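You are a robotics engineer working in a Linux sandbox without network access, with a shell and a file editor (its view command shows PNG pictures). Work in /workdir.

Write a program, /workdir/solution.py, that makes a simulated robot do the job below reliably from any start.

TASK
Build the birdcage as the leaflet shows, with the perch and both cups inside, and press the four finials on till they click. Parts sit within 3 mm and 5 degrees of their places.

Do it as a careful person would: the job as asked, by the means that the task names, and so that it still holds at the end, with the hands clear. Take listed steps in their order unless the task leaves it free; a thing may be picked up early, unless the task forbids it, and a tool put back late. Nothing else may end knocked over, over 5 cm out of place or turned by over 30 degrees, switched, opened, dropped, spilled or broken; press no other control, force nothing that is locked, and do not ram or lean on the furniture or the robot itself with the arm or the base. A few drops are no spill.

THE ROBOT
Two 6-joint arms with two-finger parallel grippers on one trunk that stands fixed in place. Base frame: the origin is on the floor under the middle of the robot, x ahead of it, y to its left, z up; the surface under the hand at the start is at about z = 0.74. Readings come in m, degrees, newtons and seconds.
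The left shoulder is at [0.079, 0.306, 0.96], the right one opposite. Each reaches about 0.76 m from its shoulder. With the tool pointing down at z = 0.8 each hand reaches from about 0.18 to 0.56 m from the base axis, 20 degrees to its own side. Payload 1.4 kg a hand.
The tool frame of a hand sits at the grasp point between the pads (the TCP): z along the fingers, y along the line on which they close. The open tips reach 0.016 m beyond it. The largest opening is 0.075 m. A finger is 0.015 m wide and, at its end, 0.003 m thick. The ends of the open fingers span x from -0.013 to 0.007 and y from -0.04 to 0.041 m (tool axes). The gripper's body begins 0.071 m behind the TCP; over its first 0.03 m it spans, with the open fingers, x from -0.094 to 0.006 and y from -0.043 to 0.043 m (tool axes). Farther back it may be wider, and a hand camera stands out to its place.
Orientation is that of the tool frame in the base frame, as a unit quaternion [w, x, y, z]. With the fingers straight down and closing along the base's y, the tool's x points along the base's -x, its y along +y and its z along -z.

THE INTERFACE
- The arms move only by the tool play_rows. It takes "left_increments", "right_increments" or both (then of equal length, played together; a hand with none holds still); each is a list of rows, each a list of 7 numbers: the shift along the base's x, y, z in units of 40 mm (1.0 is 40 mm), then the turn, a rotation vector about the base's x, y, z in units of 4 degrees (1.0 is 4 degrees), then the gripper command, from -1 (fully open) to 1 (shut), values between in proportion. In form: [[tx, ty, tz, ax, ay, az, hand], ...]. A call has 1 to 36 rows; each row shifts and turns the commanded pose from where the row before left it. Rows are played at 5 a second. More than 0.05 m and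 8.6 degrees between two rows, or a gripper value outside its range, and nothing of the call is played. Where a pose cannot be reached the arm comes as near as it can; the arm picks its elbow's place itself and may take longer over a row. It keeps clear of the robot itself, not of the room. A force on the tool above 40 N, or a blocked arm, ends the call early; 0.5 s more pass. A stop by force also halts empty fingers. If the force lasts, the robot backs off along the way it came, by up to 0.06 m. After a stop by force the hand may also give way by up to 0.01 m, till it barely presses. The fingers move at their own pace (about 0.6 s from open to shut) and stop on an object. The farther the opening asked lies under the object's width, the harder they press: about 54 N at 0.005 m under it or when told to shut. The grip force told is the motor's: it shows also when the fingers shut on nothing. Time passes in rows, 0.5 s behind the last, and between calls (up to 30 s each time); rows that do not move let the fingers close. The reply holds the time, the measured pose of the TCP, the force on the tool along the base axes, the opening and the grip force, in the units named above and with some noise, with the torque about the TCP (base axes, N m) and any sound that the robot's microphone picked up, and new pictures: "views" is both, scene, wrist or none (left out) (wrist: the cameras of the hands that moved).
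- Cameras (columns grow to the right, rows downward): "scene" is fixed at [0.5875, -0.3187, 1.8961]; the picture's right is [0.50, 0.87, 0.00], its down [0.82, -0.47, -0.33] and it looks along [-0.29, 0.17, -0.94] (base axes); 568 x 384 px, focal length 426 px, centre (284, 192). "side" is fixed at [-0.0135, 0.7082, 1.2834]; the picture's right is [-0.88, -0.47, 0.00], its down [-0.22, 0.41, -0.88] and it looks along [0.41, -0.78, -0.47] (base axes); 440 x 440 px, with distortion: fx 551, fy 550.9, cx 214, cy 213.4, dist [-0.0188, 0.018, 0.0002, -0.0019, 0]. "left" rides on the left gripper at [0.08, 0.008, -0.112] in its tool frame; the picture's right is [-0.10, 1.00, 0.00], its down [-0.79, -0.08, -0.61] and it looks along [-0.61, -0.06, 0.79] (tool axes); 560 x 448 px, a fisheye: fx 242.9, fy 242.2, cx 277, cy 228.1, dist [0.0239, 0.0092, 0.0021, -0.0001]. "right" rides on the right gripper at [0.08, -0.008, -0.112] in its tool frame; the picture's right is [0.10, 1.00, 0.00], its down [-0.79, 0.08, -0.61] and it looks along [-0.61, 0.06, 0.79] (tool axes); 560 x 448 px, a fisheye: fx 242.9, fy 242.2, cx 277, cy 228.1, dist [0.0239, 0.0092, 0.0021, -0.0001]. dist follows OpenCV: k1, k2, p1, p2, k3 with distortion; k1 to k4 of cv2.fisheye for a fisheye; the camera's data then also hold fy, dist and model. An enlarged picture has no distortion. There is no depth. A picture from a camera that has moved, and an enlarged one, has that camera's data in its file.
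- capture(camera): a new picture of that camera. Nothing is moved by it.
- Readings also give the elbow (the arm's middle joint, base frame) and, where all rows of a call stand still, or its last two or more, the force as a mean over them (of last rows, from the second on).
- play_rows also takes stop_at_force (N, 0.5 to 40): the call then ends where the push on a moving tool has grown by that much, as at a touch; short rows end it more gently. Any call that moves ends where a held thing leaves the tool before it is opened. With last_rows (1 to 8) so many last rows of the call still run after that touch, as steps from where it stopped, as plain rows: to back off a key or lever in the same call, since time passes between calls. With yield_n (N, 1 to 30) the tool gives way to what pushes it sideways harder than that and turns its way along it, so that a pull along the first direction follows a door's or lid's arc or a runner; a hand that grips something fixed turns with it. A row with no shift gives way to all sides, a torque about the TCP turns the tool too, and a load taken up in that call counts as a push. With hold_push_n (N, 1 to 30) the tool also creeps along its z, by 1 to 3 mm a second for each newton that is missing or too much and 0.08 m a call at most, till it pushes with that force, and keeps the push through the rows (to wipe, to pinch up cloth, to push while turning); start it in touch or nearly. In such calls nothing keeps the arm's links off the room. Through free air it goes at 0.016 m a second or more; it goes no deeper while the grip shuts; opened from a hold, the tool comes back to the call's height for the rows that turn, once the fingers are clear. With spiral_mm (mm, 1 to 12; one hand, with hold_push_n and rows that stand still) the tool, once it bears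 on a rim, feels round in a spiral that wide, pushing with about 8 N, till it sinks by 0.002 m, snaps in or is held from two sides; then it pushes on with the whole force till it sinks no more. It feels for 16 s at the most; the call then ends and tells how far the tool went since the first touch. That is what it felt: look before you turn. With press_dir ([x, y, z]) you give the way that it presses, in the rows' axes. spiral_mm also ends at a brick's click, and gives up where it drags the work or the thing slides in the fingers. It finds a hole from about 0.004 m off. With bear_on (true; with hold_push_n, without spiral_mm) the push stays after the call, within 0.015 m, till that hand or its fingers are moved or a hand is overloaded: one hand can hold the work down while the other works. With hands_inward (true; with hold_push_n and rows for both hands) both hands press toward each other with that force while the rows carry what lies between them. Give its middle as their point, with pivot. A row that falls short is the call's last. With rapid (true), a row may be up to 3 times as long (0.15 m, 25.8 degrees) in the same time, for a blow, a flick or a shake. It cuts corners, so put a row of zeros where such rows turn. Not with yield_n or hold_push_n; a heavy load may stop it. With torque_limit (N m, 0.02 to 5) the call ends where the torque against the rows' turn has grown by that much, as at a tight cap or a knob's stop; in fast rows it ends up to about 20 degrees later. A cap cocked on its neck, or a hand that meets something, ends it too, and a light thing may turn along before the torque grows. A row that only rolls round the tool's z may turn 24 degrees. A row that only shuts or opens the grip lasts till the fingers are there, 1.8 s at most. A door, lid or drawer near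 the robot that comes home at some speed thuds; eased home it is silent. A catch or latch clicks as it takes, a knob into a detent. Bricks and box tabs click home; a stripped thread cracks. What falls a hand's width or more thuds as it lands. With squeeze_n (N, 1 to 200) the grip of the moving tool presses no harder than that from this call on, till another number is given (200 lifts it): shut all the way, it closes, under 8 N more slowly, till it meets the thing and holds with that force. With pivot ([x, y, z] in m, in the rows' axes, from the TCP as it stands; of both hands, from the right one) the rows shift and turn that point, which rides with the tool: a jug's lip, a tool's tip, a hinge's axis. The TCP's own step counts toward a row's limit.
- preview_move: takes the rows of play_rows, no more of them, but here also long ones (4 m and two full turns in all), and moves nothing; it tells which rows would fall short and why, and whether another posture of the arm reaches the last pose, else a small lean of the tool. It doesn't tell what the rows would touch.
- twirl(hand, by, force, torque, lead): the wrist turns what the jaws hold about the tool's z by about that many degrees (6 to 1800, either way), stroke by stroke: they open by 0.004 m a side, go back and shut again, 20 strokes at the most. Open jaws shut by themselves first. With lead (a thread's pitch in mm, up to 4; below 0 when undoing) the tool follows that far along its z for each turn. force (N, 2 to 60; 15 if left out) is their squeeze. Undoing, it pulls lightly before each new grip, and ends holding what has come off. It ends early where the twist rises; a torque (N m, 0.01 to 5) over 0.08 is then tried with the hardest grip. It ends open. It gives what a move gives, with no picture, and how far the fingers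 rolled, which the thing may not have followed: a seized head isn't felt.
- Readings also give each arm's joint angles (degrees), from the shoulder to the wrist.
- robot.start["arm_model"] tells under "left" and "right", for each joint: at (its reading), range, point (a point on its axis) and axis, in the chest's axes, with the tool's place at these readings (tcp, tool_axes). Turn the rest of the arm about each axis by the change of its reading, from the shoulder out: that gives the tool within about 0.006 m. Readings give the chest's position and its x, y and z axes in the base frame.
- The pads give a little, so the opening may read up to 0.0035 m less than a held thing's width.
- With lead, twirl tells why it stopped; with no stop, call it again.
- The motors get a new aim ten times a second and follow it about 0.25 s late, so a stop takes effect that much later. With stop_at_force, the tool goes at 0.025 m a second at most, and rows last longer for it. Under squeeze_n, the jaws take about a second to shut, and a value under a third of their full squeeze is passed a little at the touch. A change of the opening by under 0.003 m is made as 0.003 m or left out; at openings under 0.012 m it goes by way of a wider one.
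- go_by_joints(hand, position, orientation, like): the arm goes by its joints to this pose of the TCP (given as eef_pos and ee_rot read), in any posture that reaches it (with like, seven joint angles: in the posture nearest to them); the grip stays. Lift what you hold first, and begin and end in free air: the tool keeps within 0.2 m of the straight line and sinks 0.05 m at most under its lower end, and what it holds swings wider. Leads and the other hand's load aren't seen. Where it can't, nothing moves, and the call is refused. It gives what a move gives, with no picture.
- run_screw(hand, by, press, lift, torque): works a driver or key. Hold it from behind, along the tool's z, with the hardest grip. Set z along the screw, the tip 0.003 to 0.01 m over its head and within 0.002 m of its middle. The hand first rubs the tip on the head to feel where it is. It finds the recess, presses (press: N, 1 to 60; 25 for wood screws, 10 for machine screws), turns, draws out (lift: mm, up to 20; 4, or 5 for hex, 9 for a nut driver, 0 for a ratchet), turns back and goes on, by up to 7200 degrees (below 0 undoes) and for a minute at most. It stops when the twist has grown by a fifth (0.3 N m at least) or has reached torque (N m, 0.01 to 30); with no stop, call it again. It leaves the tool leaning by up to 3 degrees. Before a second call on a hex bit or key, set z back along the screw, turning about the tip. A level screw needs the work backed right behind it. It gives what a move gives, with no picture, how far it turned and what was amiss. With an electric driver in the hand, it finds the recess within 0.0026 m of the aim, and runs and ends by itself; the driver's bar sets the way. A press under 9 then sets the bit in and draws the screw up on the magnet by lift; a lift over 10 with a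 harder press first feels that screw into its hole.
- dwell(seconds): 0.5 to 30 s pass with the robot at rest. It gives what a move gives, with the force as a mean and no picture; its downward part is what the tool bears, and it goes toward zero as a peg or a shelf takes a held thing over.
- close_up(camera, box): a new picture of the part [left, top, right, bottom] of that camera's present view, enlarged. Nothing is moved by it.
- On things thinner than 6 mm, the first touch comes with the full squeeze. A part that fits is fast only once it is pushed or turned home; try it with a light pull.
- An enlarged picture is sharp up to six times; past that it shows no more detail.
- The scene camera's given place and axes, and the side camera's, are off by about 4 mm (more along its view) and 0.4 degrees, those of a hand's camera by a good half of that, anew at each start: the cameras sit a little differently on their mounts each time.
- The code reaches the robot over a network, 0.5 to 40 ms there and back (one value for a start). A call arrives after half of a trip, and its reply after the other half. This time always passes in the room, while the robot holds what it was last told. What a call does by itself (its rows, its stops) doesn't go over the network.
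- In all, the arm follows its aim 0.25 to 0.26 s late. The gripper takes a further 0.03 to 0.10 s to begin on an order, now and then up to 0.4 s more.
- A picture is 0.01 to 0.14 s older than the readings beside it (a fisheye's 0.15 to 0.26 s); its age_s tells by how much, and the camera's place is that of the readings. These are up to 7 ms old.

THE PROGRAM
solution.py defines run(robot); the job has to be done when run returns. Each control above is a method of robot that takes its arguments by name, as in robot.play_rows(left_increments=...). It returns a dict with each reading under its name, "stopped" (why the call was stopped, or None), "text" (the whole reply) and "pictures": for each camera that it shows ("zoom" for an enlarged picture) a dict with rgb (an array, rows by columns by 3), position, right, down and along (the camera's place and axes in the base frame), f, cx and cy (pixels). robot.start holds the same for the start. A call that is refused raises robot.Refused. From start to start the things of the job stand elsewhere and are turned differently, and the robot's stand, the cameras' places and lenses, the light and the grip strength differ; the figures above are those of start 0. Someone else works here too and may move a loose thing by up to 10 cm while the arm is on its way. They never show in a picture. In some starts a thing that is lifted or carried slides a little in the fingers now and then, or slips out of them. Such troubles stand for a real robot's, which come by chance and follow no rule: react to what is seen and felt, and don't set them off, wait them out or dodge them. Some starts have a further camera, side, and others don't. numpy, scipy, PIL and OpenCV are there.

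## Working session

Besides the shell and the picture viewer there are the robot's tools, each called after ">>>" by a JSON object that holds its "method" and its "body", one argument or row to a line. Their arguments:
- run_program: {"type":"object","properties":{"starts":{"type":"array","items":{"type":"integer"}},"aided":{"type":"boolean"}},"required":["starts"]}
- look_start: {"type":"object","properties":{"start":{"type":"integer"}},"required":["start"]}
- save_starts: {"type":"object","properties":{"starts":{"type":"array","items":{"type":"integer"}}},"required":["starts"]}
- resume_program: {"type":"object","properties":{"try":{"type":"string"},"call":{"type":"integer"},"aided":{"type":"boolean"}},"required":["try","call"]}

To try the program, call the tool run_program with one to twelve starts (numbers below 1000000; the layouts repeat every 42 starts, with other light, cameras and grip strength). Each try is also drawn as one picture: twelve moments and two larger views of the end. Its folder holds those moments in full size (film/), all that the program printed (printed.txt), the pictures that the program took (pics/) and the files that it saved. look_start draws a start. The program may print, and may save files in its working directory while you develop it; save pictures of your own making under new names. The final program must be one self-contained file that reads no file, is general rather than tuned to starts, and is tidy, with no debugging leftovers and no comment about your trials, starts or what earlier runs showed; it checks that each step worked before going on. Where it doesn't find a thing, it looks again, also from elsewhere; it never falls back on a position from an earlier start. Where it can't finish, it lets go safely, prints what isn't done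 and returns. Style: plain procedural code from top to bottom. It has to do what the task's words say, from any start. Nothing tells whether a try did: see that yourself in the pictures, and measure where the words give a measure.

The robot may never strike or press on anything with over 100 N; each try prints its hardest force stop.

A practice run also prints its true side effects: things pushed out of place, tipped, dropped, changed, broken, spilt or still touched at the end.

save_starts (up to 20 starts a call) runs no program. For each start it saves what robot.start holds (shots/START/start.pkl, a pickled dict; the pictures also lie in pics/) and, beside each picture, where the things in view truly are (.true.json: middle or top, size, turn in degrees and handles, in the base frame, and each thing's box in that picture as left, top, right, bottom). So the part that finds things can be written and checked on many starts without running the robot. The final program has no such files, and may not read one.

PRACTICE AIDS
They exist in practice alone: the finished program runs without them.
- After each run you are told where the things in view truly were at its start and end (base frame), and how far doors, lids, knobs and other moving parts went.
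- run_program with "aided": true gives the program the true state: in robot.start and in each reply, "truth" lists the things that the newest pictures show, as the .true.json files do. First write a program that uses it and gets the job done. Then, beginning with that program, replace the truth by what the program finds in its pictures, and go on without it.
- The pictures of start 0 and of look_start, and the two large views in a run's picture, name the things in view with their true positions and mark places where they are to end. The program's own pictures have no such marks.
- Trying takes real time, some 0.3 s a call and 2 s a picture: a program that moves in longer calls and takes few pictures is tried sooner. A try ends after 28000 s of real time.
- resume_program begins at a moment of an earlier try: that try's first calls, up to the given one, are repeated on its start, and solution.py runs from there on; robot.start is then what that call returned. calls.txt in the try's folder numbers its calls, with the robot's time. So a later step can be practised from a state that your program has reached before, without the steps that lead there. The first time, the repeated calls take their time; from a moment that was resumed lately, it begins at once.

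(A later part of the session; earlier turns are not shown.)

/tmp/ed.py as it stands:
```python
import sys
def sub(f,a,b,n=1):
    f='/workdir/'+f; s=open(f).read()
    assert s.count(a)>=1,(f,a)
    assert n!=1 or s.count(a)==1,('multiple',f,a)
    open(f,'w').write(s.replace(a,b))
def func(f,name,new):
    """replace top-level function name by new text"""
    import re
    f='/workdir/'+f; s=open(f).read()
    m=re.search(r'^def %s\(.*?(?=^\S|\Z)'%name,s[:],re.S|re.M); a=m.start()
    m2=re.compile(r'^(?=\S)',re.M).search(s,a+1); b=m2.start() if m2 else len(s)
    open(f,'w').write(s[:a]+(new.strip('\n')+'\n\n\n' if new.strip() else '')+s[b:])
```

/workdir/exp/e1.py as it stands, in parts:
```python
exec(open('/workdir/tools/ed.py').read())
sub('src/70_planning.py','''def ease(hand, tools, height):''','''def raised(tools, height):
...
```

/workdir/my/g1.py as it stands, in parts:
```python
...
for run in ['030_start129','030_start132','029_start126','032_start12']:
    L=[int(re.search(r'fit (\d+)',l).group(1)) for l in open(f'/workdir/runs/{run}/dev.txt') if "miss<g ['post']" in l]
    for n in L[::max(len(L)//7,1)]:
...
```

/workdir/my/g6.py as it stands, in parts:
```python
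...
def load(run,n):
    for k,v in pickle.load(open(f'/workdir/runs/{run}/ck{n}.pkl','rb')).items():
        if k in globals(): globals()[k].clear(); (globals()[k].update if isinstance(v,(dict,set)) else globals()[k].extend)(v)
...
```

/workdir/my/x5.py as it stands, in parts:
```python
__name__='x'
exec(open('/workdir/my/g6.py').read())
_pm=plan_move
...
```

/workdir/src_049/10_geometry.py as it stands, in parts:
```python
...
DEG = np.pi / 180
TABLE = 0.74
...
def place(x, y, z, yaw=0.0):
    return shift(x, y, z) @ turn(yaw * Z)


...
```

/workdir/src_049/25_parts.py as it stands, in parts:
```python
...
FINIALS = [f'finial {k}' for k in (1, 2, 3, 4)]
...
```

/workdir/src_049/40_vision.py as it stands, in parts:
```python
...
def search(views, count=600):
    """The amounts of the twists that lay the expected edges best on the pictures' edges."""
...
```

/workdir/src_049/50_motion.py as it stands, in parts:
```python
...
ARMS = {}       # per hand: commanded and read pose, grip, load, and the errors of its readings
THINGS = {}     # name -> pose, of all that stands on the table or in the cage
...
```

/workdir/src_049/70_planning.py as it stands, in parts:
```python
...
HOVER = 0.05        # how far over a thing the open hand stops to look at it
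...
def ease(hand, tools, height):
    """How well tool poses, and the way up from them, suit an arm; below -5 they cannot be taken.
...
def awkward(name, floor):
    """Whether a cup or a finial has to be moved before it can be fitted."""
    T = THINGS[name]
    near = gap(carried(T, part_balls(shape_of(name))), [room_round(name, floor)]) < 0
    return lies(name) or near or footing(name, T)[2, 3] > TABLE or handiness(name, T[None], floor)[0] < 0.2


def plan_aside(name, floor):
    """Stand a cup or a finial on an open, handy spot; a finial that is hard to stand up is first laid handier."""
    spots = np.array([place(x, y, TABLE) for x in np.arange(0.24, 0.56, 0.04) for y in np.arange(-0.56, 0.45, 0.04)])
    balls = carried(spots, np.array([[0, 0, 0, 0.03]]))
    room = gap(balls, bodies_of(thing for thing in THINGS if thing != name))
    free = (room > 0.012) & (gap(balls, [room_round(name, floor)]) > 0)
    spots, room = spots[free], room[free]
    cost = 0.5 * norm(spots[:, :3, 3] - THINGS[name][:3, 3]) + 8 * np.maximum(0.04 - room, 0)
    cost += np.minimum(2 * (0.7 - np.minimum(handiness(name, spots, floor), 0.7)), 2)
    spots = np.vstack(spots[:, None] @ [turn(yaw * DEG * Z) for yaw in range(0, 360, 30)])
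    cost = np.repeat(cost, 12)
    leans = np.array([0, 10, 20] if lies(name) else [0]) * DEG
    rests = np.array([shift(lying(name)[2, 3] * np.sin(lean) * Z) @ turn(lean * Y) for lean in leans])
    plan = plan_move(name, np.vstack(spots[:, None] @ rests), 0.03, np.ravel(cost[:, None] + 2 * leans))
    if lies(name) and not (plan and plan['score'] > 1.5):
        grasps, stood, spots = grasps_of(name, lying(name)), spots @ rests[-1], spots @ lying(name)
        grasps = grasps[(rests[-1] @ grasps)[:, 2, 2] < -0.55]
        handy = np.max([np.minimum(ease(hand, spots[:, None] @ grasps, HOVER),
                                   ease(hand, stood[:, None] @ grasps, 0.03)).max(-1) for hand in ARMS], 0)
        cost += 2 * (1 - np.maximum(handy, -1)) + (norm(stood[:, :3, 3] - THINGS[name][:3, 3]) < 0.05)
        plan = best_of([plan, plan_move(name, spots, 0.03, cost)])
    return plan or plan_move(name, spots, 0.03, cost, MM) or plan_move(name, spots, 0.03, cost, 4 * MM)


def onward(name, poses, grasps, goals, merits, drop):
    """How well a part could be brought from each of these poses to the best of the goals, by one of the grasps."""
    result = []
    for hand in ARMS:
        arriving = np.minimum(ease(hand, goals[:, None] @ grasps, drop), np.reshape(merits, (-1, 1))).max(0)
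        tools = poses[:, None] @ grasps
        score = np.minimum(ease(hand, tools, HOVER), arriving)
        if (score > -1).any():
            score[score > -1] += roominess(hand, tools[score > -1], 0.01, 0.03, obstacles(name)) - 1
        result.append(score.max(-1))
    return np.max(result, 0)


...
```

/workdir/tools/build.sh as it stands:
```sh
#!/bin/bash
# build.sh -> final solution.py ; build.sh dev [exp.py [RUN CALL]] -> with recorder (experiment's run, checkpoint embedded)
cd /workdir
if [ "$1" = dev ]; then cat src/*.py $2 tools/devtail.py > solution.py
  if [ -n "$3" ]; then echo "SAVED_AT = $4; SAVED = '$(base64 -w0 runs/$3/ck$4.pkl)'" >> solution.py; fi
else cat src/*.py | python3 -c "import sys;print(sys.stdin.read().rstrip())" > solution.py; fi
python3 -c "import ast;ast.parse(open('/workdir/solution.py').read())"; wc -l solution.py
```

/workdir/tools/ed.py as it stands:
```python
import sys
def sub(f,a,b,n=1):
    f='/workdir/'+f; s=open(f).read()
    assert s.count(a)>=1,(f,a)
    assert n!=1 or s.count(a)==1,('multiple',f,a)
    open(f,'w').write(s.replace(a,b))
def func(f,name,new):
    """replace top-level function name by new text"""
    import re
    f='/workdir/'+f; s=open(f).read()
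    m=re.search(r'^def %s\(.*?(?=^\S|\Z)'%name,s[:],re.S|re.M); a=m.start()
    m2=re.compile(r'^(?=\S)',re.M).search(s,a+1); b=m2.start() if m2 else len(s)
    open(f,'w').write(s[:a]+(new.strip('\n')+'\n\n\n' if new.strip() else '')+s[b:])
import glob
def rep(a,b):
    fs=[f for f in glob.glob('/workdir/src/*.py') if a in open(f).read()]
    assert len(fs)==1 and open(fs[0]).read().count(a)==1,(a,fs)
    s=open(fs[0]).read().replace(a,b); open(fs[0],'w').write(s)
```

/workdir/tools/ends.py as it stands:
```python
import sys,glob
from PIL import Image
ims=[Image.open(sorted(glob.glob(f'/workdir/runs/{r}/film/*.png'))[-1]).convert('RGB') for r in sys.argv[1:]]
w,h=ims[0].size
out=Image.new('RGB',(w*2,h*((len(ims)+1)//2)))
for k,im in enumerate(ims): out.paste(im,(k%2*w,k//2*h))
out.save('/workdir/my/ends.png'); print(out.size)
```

```bash
cd /workdir && cat tools/dev.py | head -20; python3 - <<'EOF'
exec(open('/workdir/tools/ed.py').read())
rep("""        grasps = grasps[(rests[-1] @ grasps)[:, 2, 2] < -0.55]
        handy = np.max([np.minimum(ease(hand, spots[:, None] @ grasps, HOVER),
                                   ease(hand, stood[:, None] @ grasps, 0.03)).max(-1) for hand in ARMS], 0)
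""","""        handy = onward(name, spots, grasps[(rests[-1] @ grasps)[:, 2, 2] < -0.55], stood, 1 - cost / 2, 0.03)
""")
EOF
cat > my/x6.py <<'EOF'
import sys,re
args=sys.argv[1:]
__name__='x'
exec(open('/workdir/my/g6.py').read())
if args[0]=='old':
    s=open('/workdir/src_049/70_planning.py').read(); exec(s[s.index('def plan_aside'):s.index('def onward')])
import glob
for run in args[1:]:
    txt=open(f'/workdir/runs/{run}/dev.txt').read()
    m=re.search(r'#(\d+) WORK \[\s*(\S+)\s+(\S+)\s+(\S+)\]/(\S+)',txt)
    goal=place(float(m[2])/1000,float(m[3])/1000,TABLE,float(m[5])*DEG)
    n=min(int(re.search(r'ck(\d+)',f)[1]) for f in glob.glob(f'/workdir/runs/{run}/ck*.pkl'))
    load(run,n); out=[]; t=time.time(); cnt=0
    for name in FINIALS:
        seq=[]
        while awkward(name,goal) and len(seq)<6:
            p=plan_aside(name,goal); cnt+=1
            if not p: seq.append(None); break
            G=p['goal']; seq.append(round(float(p['score']),1))
            THINGS[name]=G if G[2,2]<0.7 else place(G[0,3],G[1,3],TABLE)
        out.append(seq)
    print(args[0],run,out,'%.1f s/plan'%((time.time()-t)/max(cnt,1)),flush=True)
EOF
R="049_start209 038_start65 039_start149 043_start153 039_start94 041_start150 043_start157 049_start266"
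export OMP_NUM_THREADS=1 OPENBLAS_NUM_THREADS=1
(timeout 560 python3 my/x6.py old $R > my/o1.txt 2>&1 &) ; timeout 560 python3 my/x6.py new $R > my/o2.txt 2>&1; cat my/o1.txt my/o2.txt
```

```text
import glob,sys,pickle,time,json,os
sys.path.insert(0,'/workdir/tools')
for f in sorted(glob.glob('/workdir/src/*.py')): exec(compile(open(f).read(),f,'exec'))
from mont import mont
from truth import truth
np.set_printoptions(precision=4,suppress=True,linewidth=200)
def draw(cam,bodies,others=(),scale=1,im=None,col=(255,0,255),meas=False):
    if im is None: im=cv2.resize(cam['rgb'][...,::-1].copy(),None,fx=scale,fy=scale,interpolation=cv2.INTER_CUBIC)
    e=expected_edges(cam,list(bodies),list(others)+cam.get('screens',[]),np.eye(6))
    if not len(e['pixels']): return im
    o,c=measure(cam,e,2)
    for p,oo,cc in zip(e['pixels'],o,c):
        k=col if not meas else ((0,255,0) if abs(oo)<.9 and cc>.4 else (0,0,255))
        x,y=((p+.5)*scale-.5).round().astype(int); im[max(y,0):y+1+(scale>1),max(x,0):x+1+(scale>1)]=k
    return im
_IDX={}
def refit(run,n):
    """inputs of fit number n of a run: cams,bodies,twists,others,wide,result"""
    run='/workdir/runs/'+run
    if run not in _IDX:
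old 049_start209 [[2.2], [2.6], [3.1, 3.1, 3.2, 3.1, 3.2, 3.1], [2.6]] 1.2 s/plan
old 038_start65 [[1.7, 2.6], [2.5], [2.1], [2.7, 2.8]] 0.9 s/plan
old 039_start149 [[2.5], [1.8, 2.6], [1.9], [1.5, 2.7]] 1.0 s/plan
old 043_start153 [[2.6], [2.5], [2.6, 2.6], [-1.5, 3.3, 2.7]] 0.6 s/plan
old 039_start94 [[2.7], [2.6], [2.5], [2.5]] 0.8 s/plan
old 041_start150 [[2.7], [2.4], [3.0, 2.6], [3.1, 2.5]] 0.8 s/plan
old 043_start157 [[3.2, 2.7], [2.7], [2.7], [2.9, 2.6]] 0.9 s/plan
old 049_start266 [[2.0], [2.6], [-0.6, 2.7], [2.1]] 0.7 s/plan
new 049_start209 [[2.2], [2.6], [3.0, 2.5], [2.6]] 3.7 s/plan
new 038_start65 [[1.8, 2.5], [2.5], [2.1], [2.7, 2.7]] 5.1 s/plan
new 039_start149 [[2.5], [1.8, 2.6], [1.9], [1.5, 2.5]] 4.8 s/plan
new 043_start153 [[2.6], [2.5], [2.6, 2.6], [-1.6, 2.7]] 4.5 s/plan
new 039_start94 [[2.7], [2.6], [2.5], [2.5]] 0.8 s/plan
new 041_start150 [[2.7], [2.4], [3.1, 2.5], [3.1, 2.7]] 4.2 s/plan
new 043_start157 [[3.3, 2.7], [2.7], [2.7], [2.9, 2.7]] 4.6 s/plan
new 049_start266 [[2.0], [2.6], [-0.7, 2.7], [2.1]] 3.7 s/plan
```

```bash
cd /workdir && cp -r src src_050 && tools/build.sh && python3 tools/lint.py; cp solution.py final_050.py; grep -nE "open\(|pickle|print\(|truth|imwrite" solution.py
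```

```text
2388 solution.py
unused top: ['run']
grip_of shadows {'lift'}
triple blanks 0 ends 'd(name)))\n    withdraw(robot)\n'
1592:def footprint(T, margin):
1659:    return footprint(floor, 70 if name in FINIALS else 15)
2387:        print(f'Given up: {trouble}. Not fitted:', ', '.join(name for name in sum(STEPS, []) if not fitted(name)))
```

>>> {"method": "run_program", "body": {
  "starts": [175,176,177,178]
}}

```text
start 175: the program ran to its end; ended at 1350 s after 1015 calls; force stops 0; side effects: none; picture: runs/050_start175/film.png
truly, at the start (base frame, m): cage floor middle [0.396, -0.065, 0.752], turned -94.0 degrees; grooved post middle [0.387, 0.371, 0.829], turned -90.0 degrees; grooved post middle [0.443, 0.371, 0.829], turned -90.0 degrees; grooved post middle [0.387, 0.319, 0.829], turned -90.0 degrees; grooved post middle [0.443, 0.319, 0.829], turned -90.0 degrees; perch middle [0.3, 0.335, 0.787], turned -90.0 degrees; seed cup middle [0.258, 0.037, 0.756], turned 40.0 degrees; water cup middle [0.421, -0.288, 0.756], turned -167.0 degrees; short panel middle [0.405, 0.259, 0.81], turned 0.0 degrees; short panel middle [0.405, 0.213, 0.81], turned 0.0 degrees; long plain panel middle [0.405, 0.167, 0.81], turned 0.0 degrees; door panel middle [0.405, 0.121, 0.81], turned 0.0 degrees; cage roof middle [0.54, -0.484, 0.78], turned -66.0 degrees; finial middle [0.225, -0.289, 0.749], turned -140.0 degrees; finial middle [0.434, -0.223, 0.749], turned -85.0 degrees; finial middle [0.536, -0.055, 0.749], turned -148.0 degrees
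truly, at the end (base frame, m): cage floor middle [0.313, -0.008, 0.752], turned -1.0 degrees; grooved post middle [0.404, 0.056, 0.831], turned 179.0 degrees; grooved post middle [0.402, -0.074, 0.831], turned 89.0 degrees; grooved post middle [0.222, -0.071, 0.831], turned -1.0 degrees; grooved post middle [0.224, 0.059, 0.831], turned -91.0 degrees; perch middle [0.313, 0.01, 0.789], turned 179.0 degrees; seed cup middle [0.263, -0.035, 0.772], turned 10.0 degrees; water cup middle [0.363, -0.036, 0.772], turned -171.0 degrees; short panel middle [0.223, -0.005, 0.828], turned -91.0 degrees; short panel middle [0.403, -0.009, 0.828], turned -91.0 degrees; long plain panel middle [0.314, 0.058, 0.828], turned -1.0 degrees; door panel middle [0.313, -0.073, 0.828], turned -1.0 degrees; cage roof middle [0.313, -0.007, 0.935], turned -1.0 degrees; finial middle [0.402, -0.074, 0.915], turned 124.0 degrees; finial middle [0.224, 0.059, 0.915], turned 63.0 degrees; finial middle [0.405, 0.056, 0.915], turned 76.0 degrees

start 176: the program ran to its end; ended at 1461 s after 1039 calls; force stops 0; side effects: none; picture: runs/050_start176/film.png
truly, at the start (base frame, m): cage floor middle [0.425, -0.1, 0.752], turned -90.0 degrees; grooved post middle [0.437, 0.321, 0.829], turned -90.0 degrees; grooved post middle [0.493, 0.321, 0.829], turned -90.0 degrees; grooved post middle [0.437, 0.269, 0.829], turned -90.0 degrees; grooved post middle [0.493, 0.269, 0.829], turned -90.0 degrees; perch middle [0.35, 0.285, 0.787], turned -90.0 degrees; seed cup middle [0.261, -0.129, 0.756], turned 75.0 degrees; water cup middle [0.549, -0.074, 0.756], turned 112.0 degrees; short panel middle [0.455, 0.209, 0.81], turned 0.0 degrees; short panel middle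 [0.455, 0.163, 0.81], turned 0.0 degrees; long plain panel middle [0.455, 0.117, 0.81], turned 0.0 degrees; door panel middle [0.455, 0.071, 0.81], turned 0.0 degrees; cage roof middle [0.336, -0.416, 0.78], turned -19.0 degrees; finial middle [0.347, -0.257, 0.749], turned 102.0 degrees; finial middle [0.558, -0.302, 0.749], turned 11.0 degrees; finial middle [0.264, -0.045, 0.749], turned 171.0 degrees
truly, at the end (base frame, m): cage floor middle [0.321, -0.054, 0.752], turned 0.0 degrees; grooved post middle [0.411, 0.011, 0.831], turned 180.0 degrees; grooved post middle [0.231, 0.011, 0.831], turned -90.0 degrees; grooved post middle [0.231, -0.119, 0.831], turned 0.0 degrees; grooved post middle [0.411, -0.119, 0.831], turned 90.0 degrees; perch middle [0.32, -0.036, 0.789], turned 0.0 degrees; seed cup middle [0.27, -0.083, 0.772], turned 123.0 degrees; water cup middle [0.37, -0.082, 0.772], turned 112.0 degrees; short panel middle [0.231, -0.054, 0.828], turned -90.0 degrees; short panel middle [0.411, -0.053, 0.828], turned -90.0 degrees; long plain panel middle [0.321, 0.011, 0.828], turned 0.0 degrees; door panel middle [0.322, -0.119, 0.828], turned 0.0 degrees; cage roof middle [0.321, -0.054, 0.935], turned 0.0 degrees; finial middle [0.412, 0.011, 0.915], turned 161.0 degrees; finial middle [0.231, 0.011, 0.915], turned 179.0 degrees; finial middle [0.23, -0.12, 0.915], turned -83.0 degrees

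start 177: the program ran to its end; ended at 1441 s after 1038 calls; force stops 0; side effects: none; picture: runs/050_start177/film.png
truly, at the start (base frame, m): cage floor middle [0.38, -0.117, 0.752], turned -89.0 degrees; grooved post middle [0.387, 0.271, 0.829], turned -90.0 degrees; grooved post middle [0.443, 0.271, 0.829], turned -90.0 degrees; grooved post middle [0.387, 0.219, 0.829], turned -90.0 degrees; grooved post middle [0.443, 0.219, 0.829], turned -90.0 degrees; perch middle [0.3, 0.235, 0.787], turned -90.0 degrees; seed cup middle [0.426, -0.312, 0.756], turned 65.0 degrees; water cup middle [0.253, -0.41, 0.756], turned -37.0 degrees; short panel middle [0.405, 0.159, 0.81], turned 0.0 degrees; short panel middle [0.405, 0.113, 0.81], turned 0.0 degrees; long plain panel middle [0.405, 0.067, 0.81], turned 0.0 degrees; door panel middle [0.405, 0.021, 0.81], turned 0.0 degrees; cage roof middle [0.319, -0.582, 0.78], turned 27.0 degrees; finial middle [0.49, -0.042, 0.749], turned 91.0 degrees; finial middle [0.225, -0.099, 0.749], turned 23.0 degrees; finial middle [0.52, -0.203, 0.749], turned -144.0 degrees
truly, at the end (base frame, m): cage floor middle [0.32, -0.104, 0.752], turned 0.0 degrees; grooved post middle [0.229, -0.168, 0.831], turned 0.0 degrees; grooved post middle [0.41, -0.039, 0.831], turned 180.0 degrees; grooved post middle [0.409, -0.169, 0.831], turned 90.0 degrees; grooved post middle [0.23, -0.038, 0.831], turned -91.0 degrees; perch middle [0.32, -0.086, 0.789], turned -1.0 degrees; seed cup middle [0.269, -0.131, 0.772], turned 115.0 degrees; water cup middle [0.37, -0.131, 0.772], turned 54.0 degrees; short panel middle [0.23, -0.102, 0.828], turned -91.0 degrees; short panel middle [0.41, -0.105,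 0.828], turned 89.0 degrees; long plain panel middle [0.32, -0.038, 0.828], turned -1.0 degrees; door panel middle [0.319, -0.169, 0.828], turned -1.0 degrees; cage roof middle [0.32, -0.104, 0.934], turned 179.0 degrees; finial middle [0.409, -0.169, 0.915], turned 120.0 degrees; finial middle [0.23, -0.038, 0.915], turned -98.0 degrees; finial middle [0.229, -0.168, 0.915], turned -74.0 degrees

start 178: the program ran to its end; ended at 1393 s after 1043 calls; force stops 0; side effects: none; picture: runs/050_start178/film.png
truly, at the start (base frame, m): cage floor middle [0.319, 0.04, 0.752], turned -9.0 degrees; grooved post middle [0.387, 0.421, 0.829], turned -90.0 degrees; grooved post middle [0.443, 0.421, 0.829], turned -90.0 degrees; grooved post middle [0.387, 0.369, 0.829], turned -90.0 degrees; grooved post middle [0.443, 0.369, 0.829], turned -90.0 degrees; perch middle [0.3, 0.385, 0.787], turned -90.0 degrees; seed cup middle [0.57, -0.038, 0.756], turned 12.0 degrees; water cup middle [0.499, -0.13, 0.756], turned 119.0 degrees; short panel middle [0.405, 0.309, 0.81], turned 0.0 degrees; short panel middle [0.405, 0.263, 0.81], turned 0.0 degrees; long plain panel middle [0.405, 0.217, 0.81], turned 0.0 degrees; door panel middle [0.405, 0.171, 0.81], turned 0.0 degrees; cage roof middle [0.535, -0.389, 0.78], turned 172.0 degrees; finial middle [0.272, -0.151, 0.749], turned 43.0 degrees; finial middle [0.368, -0.217, 0.749], turned 160.0 degrees; finial middle [0.351, -0.166, 0.749], turned -91.0 degrees
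truly, at the end (base frame, m): cage floor middle [0.321, 0.015, 0.752], turned 0.0 degrees; grooved post middle [0.411, 0.079, 0.831], turned 180.0 degrees; grooved post middle [0.231, 0.08, 0.831], turned -90.0 degrees; grooved post middle [0.411, -0.051, 0.831], turned 90.0 degrees; grooved post middle [0.231, -0.05, 0.831], turned 0.0 degrees; perch middle [0.321, 0.032, 0.789], turned 180.0 degrees; seed cup middle [0.27, -0.013, 0.772], turned 104.0 degrees; water cup middle [0.371, -0.014, 0.772], turned 119.0 degrees; short panel middle [0.231, 0.014, 0.828], turned -90.0 degrees; short panel middle [0.411, 0.013, 0.828], turned -90.0 degrees; long plain panel middle [0.32, 0.08, 0.828], turned -1.0 degrees; door panel middle [0.321, -0.05, 0.828], turned 0.0 degrees; cage roof middle [0.321, 0.014, 0.935], turned 180.0 degrees; finial middle [0.231, -0.05, 0.915], turned 74.0 degrees; finial middle [0.231, 0.08, 0.915], turned -92.0 degrees; finial middle [0.411, -0.051, 0.915], turned -4.0 degrees
```

```bash
cd /workdir && ls runs/050_start175 | head; wc -c runs/050_*/printed.txt; python3 tools/ends.py 050_start175 050_start176 050_start177 050_start178
```

```text
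calls.txt
film
film.png
pics
printed.txt
solution.py
0 runs/050_start175/printed.txt
0 runs/050_start176/printed.txt
0 runs/050_start177/printed.txt
0 runs/050_start178/printed.txt
0 total
(1280, 800)
```

View /workdir/my/ends.png

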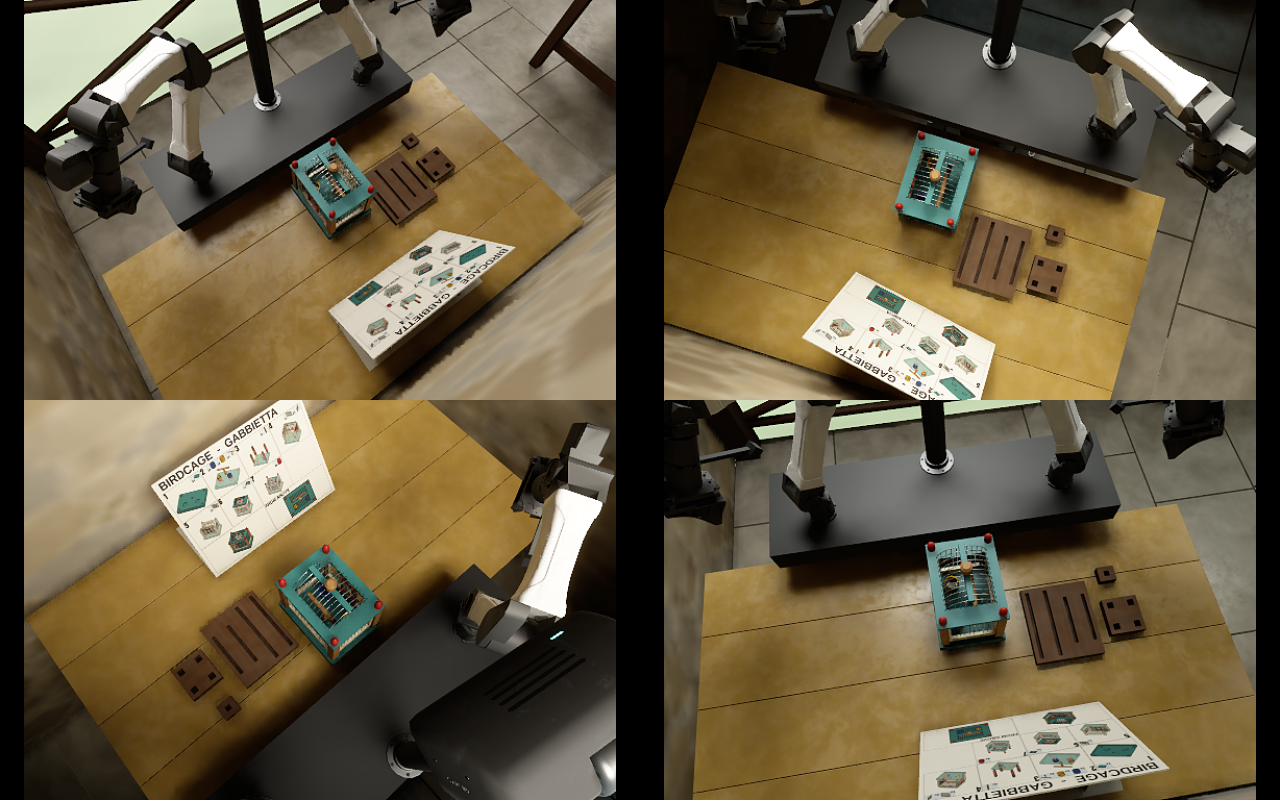

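>>> {"method": "run_program", "body": {
  "starts": [179,180,181,183]
}}

```text
start 179: the program ran to its end; ended at 1662 s after 1275 calls; force stops 0; side effects: none; picture: runs/051_start179/film.png
truly, at the start (base frame, m): cage floor middle [0.347, -0.034, 0.752], turned -110.0 degrees; grooved post middle [0.387, 0.371, 0.829], turned -90.0 degrees; grooved post middle [0.443, 0.371, 0.829], turned -90.0 degrees; grooved post middle [0.387, 0.319, 0.829], turned -90.0 degrees; grooved post middle [0.443, 0.319, 0.829], turned -90.0 degrees; perch middle [0.3, 0.335, 0.787], turned -90.0 degrees; seed cup middle [0.532, 0.043, 0.756], turned -16.0 degrees; water cup middle [0.191, -0.271, 0.756], turned -179.0 degrees; short panel middle [0.405, 0.259, 0.81], turned 0.0 degrees; short panel middle [0.405, 0.213, 0.81], turned 0.0 degrees; long plain panel middle [0.405, 0.167, 0.81], turned 0.0 degrees; door panel middle [0.405, 0.121, 0.81], turned 0.0 degrees; cage roof middle [0.504, -0.481, 0.78], turned 136.0 degrees; finial middle [0.547, -0.278, 0.749], turned -85.0 degrees; finial middle [0.297, -0.246, 0.749], turned 23.0 degrees; finial middle [0.48, -0.197, 0.749], turned -158.0 degrees
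truly, at the end (base frame, m): cage floor middle [0.332, -0.008, 0.752], turned 0.0 degrees; grooved post middle [0.423, -0.072, 0.831], turned 90.0 degrees; grooved post middle [0.422, 0.058, 0.831], turned -180.0 degrees; grooved post middle [0.242, -0.074, 0.831], turned 1.0 degrees; grooved post middle [0.241, 0.057, 0.831], turned -90.0 degrees; perch middle [0.332, 0.01, 0.789], turned -180.0 degrees; seed cup middle [0.282, -0.036, 0.772], turned -151.0 degrees; water cup middle [0.382, -0.035, 0.772], turned 122.0 degrees; short panel middle [0.242, -0.008, 0.828], turned -90.0 degrees; short panel middle [0.422, -0.007, 0.828], turned -90.0 degrees; long plain panel middle [0.332, 0.057, 0.828], turned 0.0 degrees; door panel middle [0.333, -0.073, 0.828], turned 0.0 degrees; cage roof middle [0.332, -0.008, 0.935], turned -180.0 degrees; finial middle [0.241, 0.057, 0.915], turned -75.0 degrees; finial middle [0.423, -0.072, 0.915], turned -173.0 degrees; finial middle [0.422, 0.058, 0.915], turned -104.0 degrees

start 180: the program ran to its end; ended at 1414 s after 1029 calls; force stops 0; side effects: none; picture: runs/051_start180/film.png
truly, at the start (base frame, m): cage floor middle [0.536, -0.002, 0.752], turned -96.0 degrees; grooved post middle [0.487, 0.421, 0.829], turned -90.0 degrees; grooved post middle [0.543, 0.421, 0.829], turned -90.0 degrees; grooved post middle [0.487, 0.369, 0.829], turned -90.0 degrees; grooved post middle [0.543, 0.369, 0.829], turned -90.0 degrees; perch middle [0.4, 0.385, 0.787], turned -90.0 degrees; seed cup middle [0.317, 0.102, 0.756], turned -23.0 degrees; water cup middle [0.501, -0.155, 0.756], turned 21.0 degrees; short panel middle [0.505, 0.309, 0.81], turned 0.0 degrees; short panel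 middle [0.505, 0.263, 0.81], turned 0.0 degrees; long plain panel middle [0.505, 0.217, 0.81], turned 0.0 degrees; door panel middle [0.505, 0.171, 0.81], turned 0.0 degrees; cage roof middle [0.449, -0.374, 0.78], turned 163.0 degrees; finial middle [0.305, 0.017, 0.749], turned -68.0 degrees; finial middle [0.632, -0.207, 0.749], turned -57.0 degrees; finial middle [0.31, -0.142, 0.749], turned -6.0 degrees
truly, at the end (base frame, m): cage floor middle [0.33, 0.034, 0.752], turned 180.0 degrees; grooved post middle [0.42, -0.032, 0.831], turned 90.0 degrees; grooved post middle [0.241, 0.1, 0.831], turned -90.0 degrees; grooved post middle [0.239, -0.03, 0.831], turned 0.0 degrees; grooved post middle [0.42, 0.098, 0.831], turned 180.0 degrees; perch middle [0.329, 0.016, 0.789], turned 180.0 degrees; seed cup middle [0.379, 0.062, 0.772], turned -173.0 degrees; water cup middle [0.281, 0.063, 0.772], turned 52.0 degrees; short panel middle [0.42, 0.033, 0.828], turned -90.0 degrees; short panel middle [0.24, 0.034, 0.828], turned -90.0 degrees; long plain panel middle [0.33, -0.031, 0.828], turned 0.0 degrees; door panel middle [0.331, 0.099, 0.828], turned -1.0 degrees; cage roof middle [0.331, 0.034, 0.934], turned 180.0 degrees; finial middle [0.42, 0.098, 0.915], turned -108.0 degrees; finial middle [0.42, -0.032, 0.915], turned 177.0 degrees; finial middle [0.24, -0.03, 0.915], turned -137.0 degrees

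start 181: the program ran to its end; ended at 1326 s after 992 calls; force stops 0; side effects: none; picture: runs/051_start181/film.png
truly, at the start (base frame, m): cage floor middle [0.386, -0.12, 0.752], turned -87.0 degrees; grooved post middle [0.387, 0.321, 0.829], turned -90.0 degrees; grooved post middle [0.443, 0.321, 0.829], turned -90.0 degrees; grooved post middle [0.387, 0.269, 0.829], turned -90.0 degrees; grooved post middle [0.443, 0.269, 0.829], turned -90.0 degrees; perch middle [0.3, 0.285, 0.787], turned -90.0 degrees; seed cup middle [0.53, -0.246, 0.756], turned 51.0 degrees; water cup middle [0.231, -0.21, 0.756], turned 94.0 degrees; short panel middle [0.405, 0.209, 0.81], turned 0.0 degrees; short panel middle [0.405, 0.163, 0.81], turned 0.0 degrees; long plain panel middle [0.405, 0.117, 0.81], turned 0.0 degrees; door panel middle [0.405, 0.071, 0.81], turned 0.0 degrees; cage roof middle [0.477, -0.538, 0.78], turned -61.0 degrees; finial middle [0.207, -0.092, 0.749], turned 96.0 degrees; finial middle [0.421, -0.276, 0.749], turned 28.0 degrees; finial middle [0.53, -0.097, 0.749], turned -121.0 degrees
truly, at the end (base frame, m): cage floor middle [0.315, -0.061, 0.752], turned 0.0 degrees; grooved post middle [0.405, 0.004, 0.831], turned -180.0 degrees; grooved post middle [0.405, -0.126, 0.831], turned 90.0 degrees; grooved post middle [0.225, -0.126, 0.831], turned 0.0 degrees; grooved post middle [0.225, 0.004, 0.831], turned -90.0 degrees; perch middle [0.314, -0.043, 0.789], turned -180.0 degrees; seed cup middle [0.265, -0.09, 0.772], turned 50.0 degrees; water cup middle [0.364, -0.089, 0.772], turned 18.0 degrees; short panel middle [0.225, -0.061, 0.828], turned -90.0 degrees; short panel middle [0.405, -0.061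, 0.828], turned -90.0 degrees; long plain panel middle [0.315, 0.004, 0.828], turned 0.0 degrees; door panel middle [0.315, -0.126, 0.828], turned 0.0 degrees; cage roof middle [0.315, -0.061, 0.935], turned 0.0 degrees; finial middle [0.405, 0.004, 0.915], turned -59.0 degrees; finial middle [0.405, -0.126, 0.915], turned -176.0 degrees; finial middle [0.225, 0.004, 0.915], turned 22.0 degrees

start 183: the program ran to its end; ended at 1539 s after 1078 calls; force stops 0; side effects: none; picture: runs/051_start183/film.png
truly, at the start (base frame, m): cage floor middle [0.507, 0.073, 0.752], turned -84.0 degrees; grooved post middle [0.487, 0.471, 0.829], turned -90.0 degrees; grooved post middle [0.543, 0.471, 0.829], turned -90.0 degrees; grooved post middle [0.487, 0.419, 0.829], turned -90.0 degrees; grooved post middle [0.543, 0.419, 0.829], turned -90.0 degrees; perch middle [0.4, 0.435, 0.787], turned -90.0 degrees; seed cup middle [0.325, 0.082, 0.756], turned -144.0 degrees; water cup middle [0.431, -0.21, 0.756], turned 170.0 degrees; short panel middle [0.505, 0.359, 0.81], turned 0.0 degrees; short panel middle [0.505, 0.313, 0.81], turned 0.0 degrees; long plain panel middle [0.505, 0.267, 0.81], turned 0.0 degrees; door panel middle [0.505, 0.221, 0.81], turned 0.0 degrees; cage roof middle [0.536, -0.425, 0.78], turned 65.0 degrees; finial middle [0.382, 0.212, 0.749], turned 103.0 degrees; finial middle [0.347, -0.032, 0.749], turned -105.0 degrees; finial middle [0.366, 0.028, 0.749], turned 173.0 degrees
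truly, at the end (base frame, m): cage floor middle [0.298, 0.087, 0.752], turned -90.0 degrees; grooved post middle [0.363, -0.003, 0.831], turned 90.0 degrees; grooved post middle [0.363, 0.177, 0.831], turned 180.0 degrees; grooved post middle [0.233, -0.003, 0.831], turned 0.0 degrees; grooved post middle [0.233, 0.178, 0.831], turned -90.0 degrees; perch middle [0.316, 0.087, 0.789], turned 90.0 degrees; seed cup middle [0.27, 0.137, 0.772], turned 30.0 degrees; water cup middle [0.27, 0.037, 0.772], turned 111.0 degrees; short panel middle [0.298, 0.177, 0.828], turned 0.0 degrees; short panel middle [0.298, -0.003, 0.828], turned 0.0 degrees; long plain panel middle [0.363, 0.087, 0.828], turned -90.0 degrees; door panel middle [0.233, 0.087, 0.828], turned -90.0 degrees; cage roof middle [0.298, 0.087, 0.935], turned 90.0 degrees; finial middle [0.233, 0.178, 0.915], turned -148.0 degrees; finial middle [0.363, -0.004, 0.915], turned 179.0 degrees; finial middle [0.363, 0.177, 0.915], turned 25.0 degrees
```

```bash
cd /workdir && wc -c runs/051_*/printed.txt; python3 tools/ends.py 051_start179 051_start180 051_start181 051_start183; cat tools/seq.py; python3 tools/seq.py 051_start179 | head -150; head -5 runs/051_start179/calls.txt
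```

```text
0 runs/051_start179/printed.txt
0 runs/051_start180/printed.txt
0 runs/051_start181/printed.txt
0 runs/051_start183/printed.txt
0 total
(1280, 800)
import sys,glob,json,re,numpy as np
run=sys.argv[1]; a=int(sys.argv[2]) if len(sys.argv)>2 else 0; b=int(sys.argv[3]) if len(sys.argv)>3 else 99999
rows=[]
for f in glob.glob(f'/workdir/runs/{run}/pics/*.json'):
    m=re.search(r'/(\d+)_(\w+)\.json',f)
    if m and m[2]!='zoom' and a<=int(m[1])<=b: rows.append((int(m[1]),m[2],f))
out=[]
for n,c,f in sorted(rows):
    if c in('left','right'):
        d=json.load(open(f)); s=1 if c=='left' else -1
        R=np.array([d['right'],d['down'],d['along']]).T
        M=np.array([[-0.10*s,1,0],[-0.79,-0.08*s,-0.61],[-0.61,-0.06*s,0.79]]).T
        p=np.array(d['position'])-R@np.linalg.inv(M)@[0.08,0.008*s,-0.112]
        out.append(f"{n}{c[0].upper()}({p[0]*100:.0f},{p[1]*100:.0f},{p[2]*100:.0f})")
    else: out.append(f'\n{n}S')
print(' '.join(out))
0L(27,45,100) 0R(30,-15,96) 
0S 
0S 
4S 20R(26,-3,88) 23R(33,-53,97) 25R(37,-9,99) 29L(27,-1,88) 35L(27,38,98) 37L(35,30,102) 40L(35,-3,90) 44R(50,-7,81) 
48S 58R(49,-16,80) 60R(49,-16,80) 63R(49,-16,78) 73R(41,-25,80) 81R(41,-25,78) 87R(30,-24,81) 89R(30,-24,81) 92R(30,-24,78) 104R(33,-28,79) 111R(33,-28,79) 117R(55,-28,81) 119R(55,-28,81) 122R(55,-28,78) 134R(56,-33,79) 140R(56,-33,79) 143R(48,-20,80) 145R(48,-20,80) 148R(48,-20,78) 157R(49,-21,79) 165R(49,-21,79) 
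168S 177R(32,-2,82) 179R(32,-2,79) 189R(33,-4,81) 197R(33,-4,80) 203L(53,4,82) 206L(53,4,79) 215L(28,-3,82) 226L(28,-3,79) 227L(28,-3,79) 232L(28,-4,79) 238L(28,-4,81) 244R(24,-27,82) 247R(21,-27,79) 257R(38,-4,82) 267R(39,-3,79) 268R(39,-3,79) 273R(38,-3,79) 283R(38,-3,82) 
285S 287L(30,33,86) 289L(30,33,83) 296L(33,1,85) 307L(33,2,83) 308L(33,2,83) 311L(33,1,83) 324L(33,1,84) 
329S 331L(39,32,92) 333L(39,32,89) 341L(24,-7,91) 350L(24,-7,89) 351L(24,-7,89) 354L(24,-7,89) 367L(24,-7,91) 
371S 375L(39,37,92) 377L(39,37,89) 384L(42,-7,91) 395L(41,-7,88) 396L(41,-7,88) 400L(42,-7,88) 413L(42,-7,90) 
418S 422L(44,37,92) 424L(44,37,89) 431L(42,6,91) 441L(42,6,89) 442L(42,6,89) 446L(42,6,89) 459L(42,6,90) 
463S 467L(44,32,92) 469L(44,32,89) 476L(24,6,91) 489L(24,5,89) 490L(24,5,89) 503L(24,6,90) 
507S 509L(41,17,91) 511L(41,17,88) 519R(30,-10,101) 520L(33,6,104) 523R(30,-10,101) 525L(33,6,104) 536R(30,-10,101) 538L(33,6,100) 540R(30,-10,101) 542L(33,6,100) 547R(30,-10,101) 549L(33,6,99) 561R(30,-10,101) 
564S 566L(41,21,91) 568L(41,21,88) 576R(27,-7,101) 577L(42,-1,104) 579R(27,-7,101) 581L(42,0,106) 592R(27,-7,101) 594L(42,0,102) 596R(27,-7,101) 598L(42,0,102) 603R(27,-7,101) 605L(42,0,101) 617R(27,-7,101) 
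623S 625L(40,26,91) 627L(41,26,88) 635R(16,-13,107) 636L(25,-0,105) 638R(16,-13,107) 640L(24,0,104) 651R(16,-13,107) 653L(24,0,100) 655R(16,-13,107) 657L(24,0,100) 663R(16,-13,107) 665L(24,0,99) 675R(16,-13,107) 
680S 684R(41,12,90) 686R(41,12,88) 694L(26,9,104) 695R(33,-8,105) 697L(26,9,104) 699R(34,-7,104) 710L(26,9,104) 712R(34,-7,101) 716L(26,9,104) 718R(33,-7,101) 723L(26,9,104) 725R(34,-7,101) 728L(26,9,104) 730R(33,-7,101) 735L(26,9,104) 737R(34,-7,101) 740L(26,9,104) 742R(33,-7,101) 747L(26,9,104) 749R(34,-7,100) 752L(26,9,104) 754R(33,-7,101) 760L(26,9,104) 762R(34,-7,100) 765L(26,9,104) 767R(33,-7,101) 772L(26,9,104) 774R(34,-7,100) 777L(26,9,104) 779R(33,-7,101) 784L(26,9,104) 786R(34,-7,100) 789L(26,9,104) 791R(33,-7,101) 796L(26,9,104) 798R(34,-7,100) 801L(26,9,104) 803R(33,-7,101) 809L(26,9,104) 811R(34,-7,100) 814L(26,9,104) 816R(33,-7,101) 821L(26,9,104) 823R(34,-7,100) 826L(26,9,104) 828R(33,-7,101) 833L(26,9,104) 835R(34,-7,100) 838L(26,9,104) 840R(33,-7,101) 845L(26,9,104) 847R(34,-7,100) 851L(26,9,104) 853R(33,-7,101) 862L(33,11,104) 863R(34,-7,104) 865L(33,11,104) 867R(35,-8,103) 878L(33,11,104) 880R(36,-8,100) 883L(33,11,104) 885R(35,-8,101) 890L(33,11,104) 892R(36,-8,100) 895L(33,11,104) 897R(35,-8,101) 902L(33,11,104) 904R(36,-7,100) 908L(33,11,104) 910R(35,-8,101) 916L(33,11,104) 918R(36,-7,100) 921L(33,11,104) 923R(35,-7,101) 928L(33,11,104) 930R(36,-8,100) 933L(33,11,104) 935R(35,-8,100) 941L(33,11,104) 943R(36,-7,100) 946L(33,11,104) 948R(35,-8,100) 953L(33,11,104) 955R(35,-8,100) 958L(33,11,104) 960R(35,-8,100) 966L(33,11,104) 968R(35,-8,100) 971L(33,11,104) 973R(35,-8,100) 980L(33,11,104) 982R(35,-7,100) 985L(33,11,104) 987R(35,-7,100) 992L(33,11,104) 994R(34,-6,100) 997L(33,11,104) 999R(34,-6,100) 1004L(33,11,104) 1006R(35,-7,100) 1009L(33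,11,104) 1011R(35,-7,101) 1017L(33,11,104) 1019R(35,-7,100) 1022L(33,11,104) 1024R(35,-7,101) 1032L(26,9,104) 1033R(35,-7,104) 1035L(26,9,104) 1037R(34,-7,103) 1049L(26,9,104) 1051R(34,-7,100) 1053L(26,9,104) 1055R(34,-7,100) 1060L(26,9,104) 1062R(34,-7,99) 1072L(26,9,104) 1077R(50,-48,86) 1079R(50,-48,83) 1090R(33,-1,101) 1091L(26,12,104) 1093L(26,12,104) 1098L(26,12,104) 1101L(26,12,104) 1106L(26,12,104) 1108L(26,12,104) 1113L(26,12,104) 1115L(26,12,104) 1120L(26,12,104) 1122L(26,12,104) 1127L(26,12,104) 1134L(26,12,104) 1139L(26,12,104) 1145R(41,-25,81) 1147R(41,-25,81) 1150R(41,-25,78) 1159R(24,-7,96) 1171R(24,-7,93) 1172R(24,-7,93) 1189R(24,-7,95) 1193R(33,-28,81) 1195R(33,-28,81) 1198R(33,-28,78) 1206R(42,-7,95) 1217R(42,-8,93) 1218R(42,-8,93) 1222R(42,-7,93) 1235R(42,-7,95) 1239R(57,-33,81) 1241R(57,-33,81) 1244R(56,-33,78) 1252R(24,5,96) 1261R(25,6,93) 1262R(25,6,93) 1277R(24,6,95) 1281R(49,-21,81) 1283R(49,-21,81) 1286R(49,-21,78) 1299R(42,5,96) 1310R(42,6,93) 1311R(42,6,93) 1316R(42,6,93) 1330R(42,6,95)
1 3.4 s play_rows
2 6.9 s play_rows
3 6.9 s capture
4 8.6 s close_up
5 8.8 s close_up
```

View /workdir/my/ends.png

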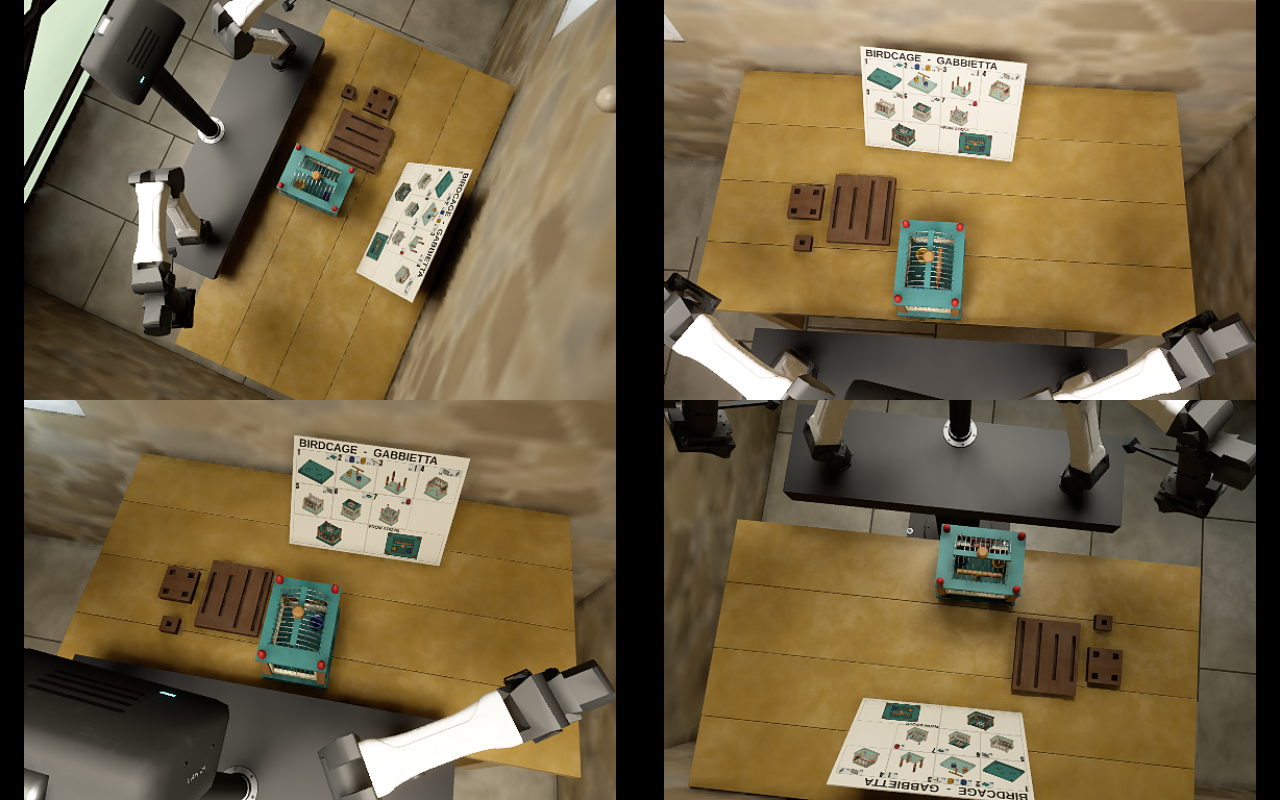

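View /workdir/runs/051_start179/film.png

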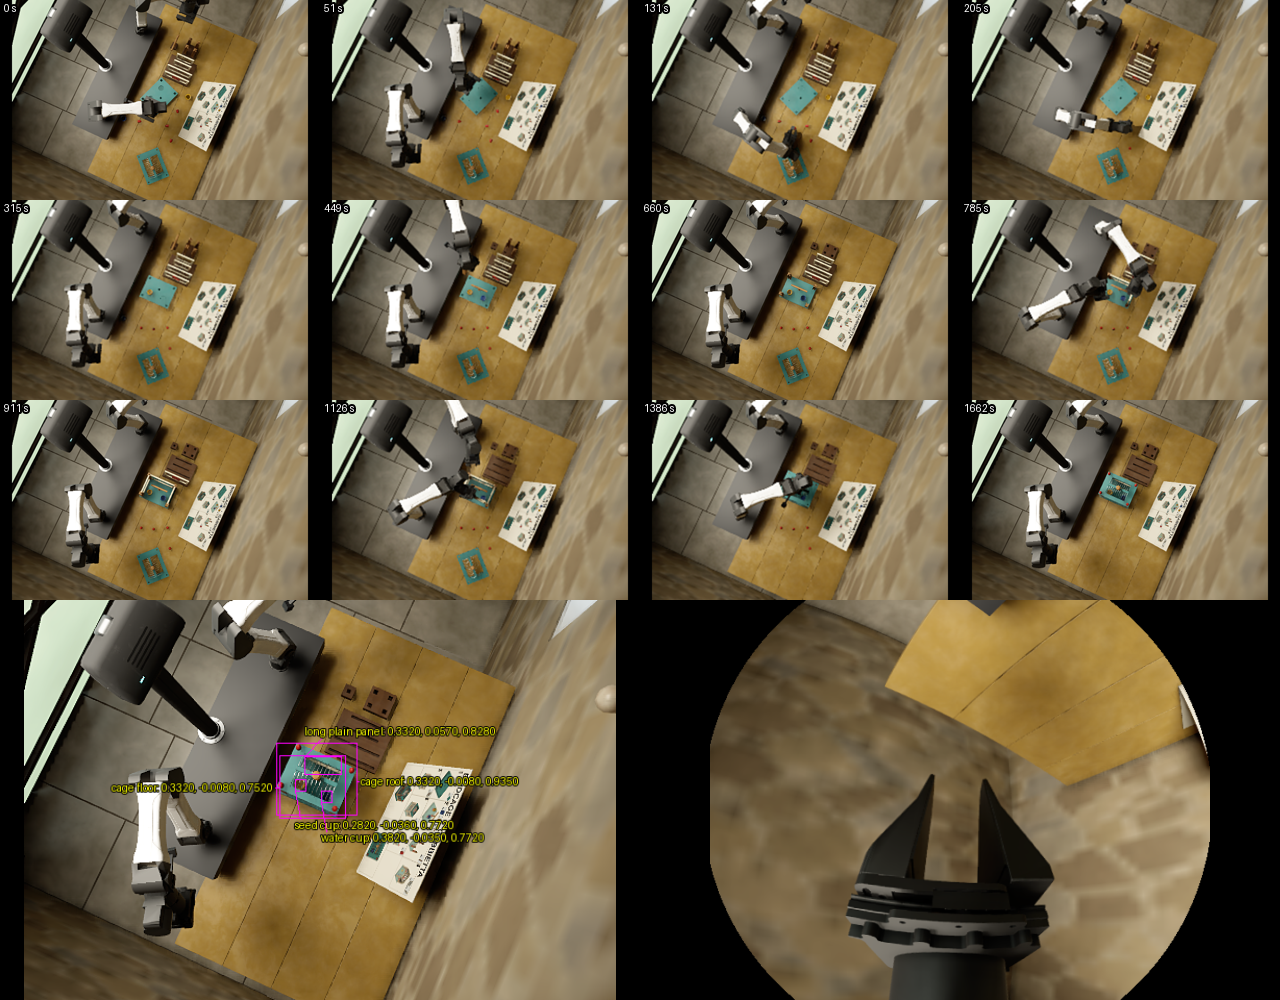

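```bash
cd /workdir && cat tools/pm.py; ls runs/051_start179/pics | grep -E "^(69[0-9]|70[0-9]|71[0-3])_" | grep png; python3 tools/pm.py 051_start179 695 697 710 712 867 878 1037 1049 1051
```

```text
import sys,glob
from PIL import Image, ImageDraw
run=sys.argv[1]; ims=[]
for n in sys.argv[2:]:
    f=sorted(glob.glob(f'/workdir/runs/{run}/pics/{int(n):03d}_*.png'))[0]
    im=Image.open(f).convert('RGB'); im.thumbnail((480,400)); ImageDraw.Draw(im).text((4,4),n,fill=(0,255,255)); ims.append(im)
out=Image.new('RGB',(480*3,400*((len(ims)+2)//3)))
for k,im in enumerate(ims): out.paste(im,(k%3*480,k//3*400))
out.save('/workdir/my/a.png')
694_left.png
695_right.png
697_left.png
698_zoom.png
699_right.png
700_zoom.png
710_left.png
711_zoom.png
712_right.png
713_zoom.png
```

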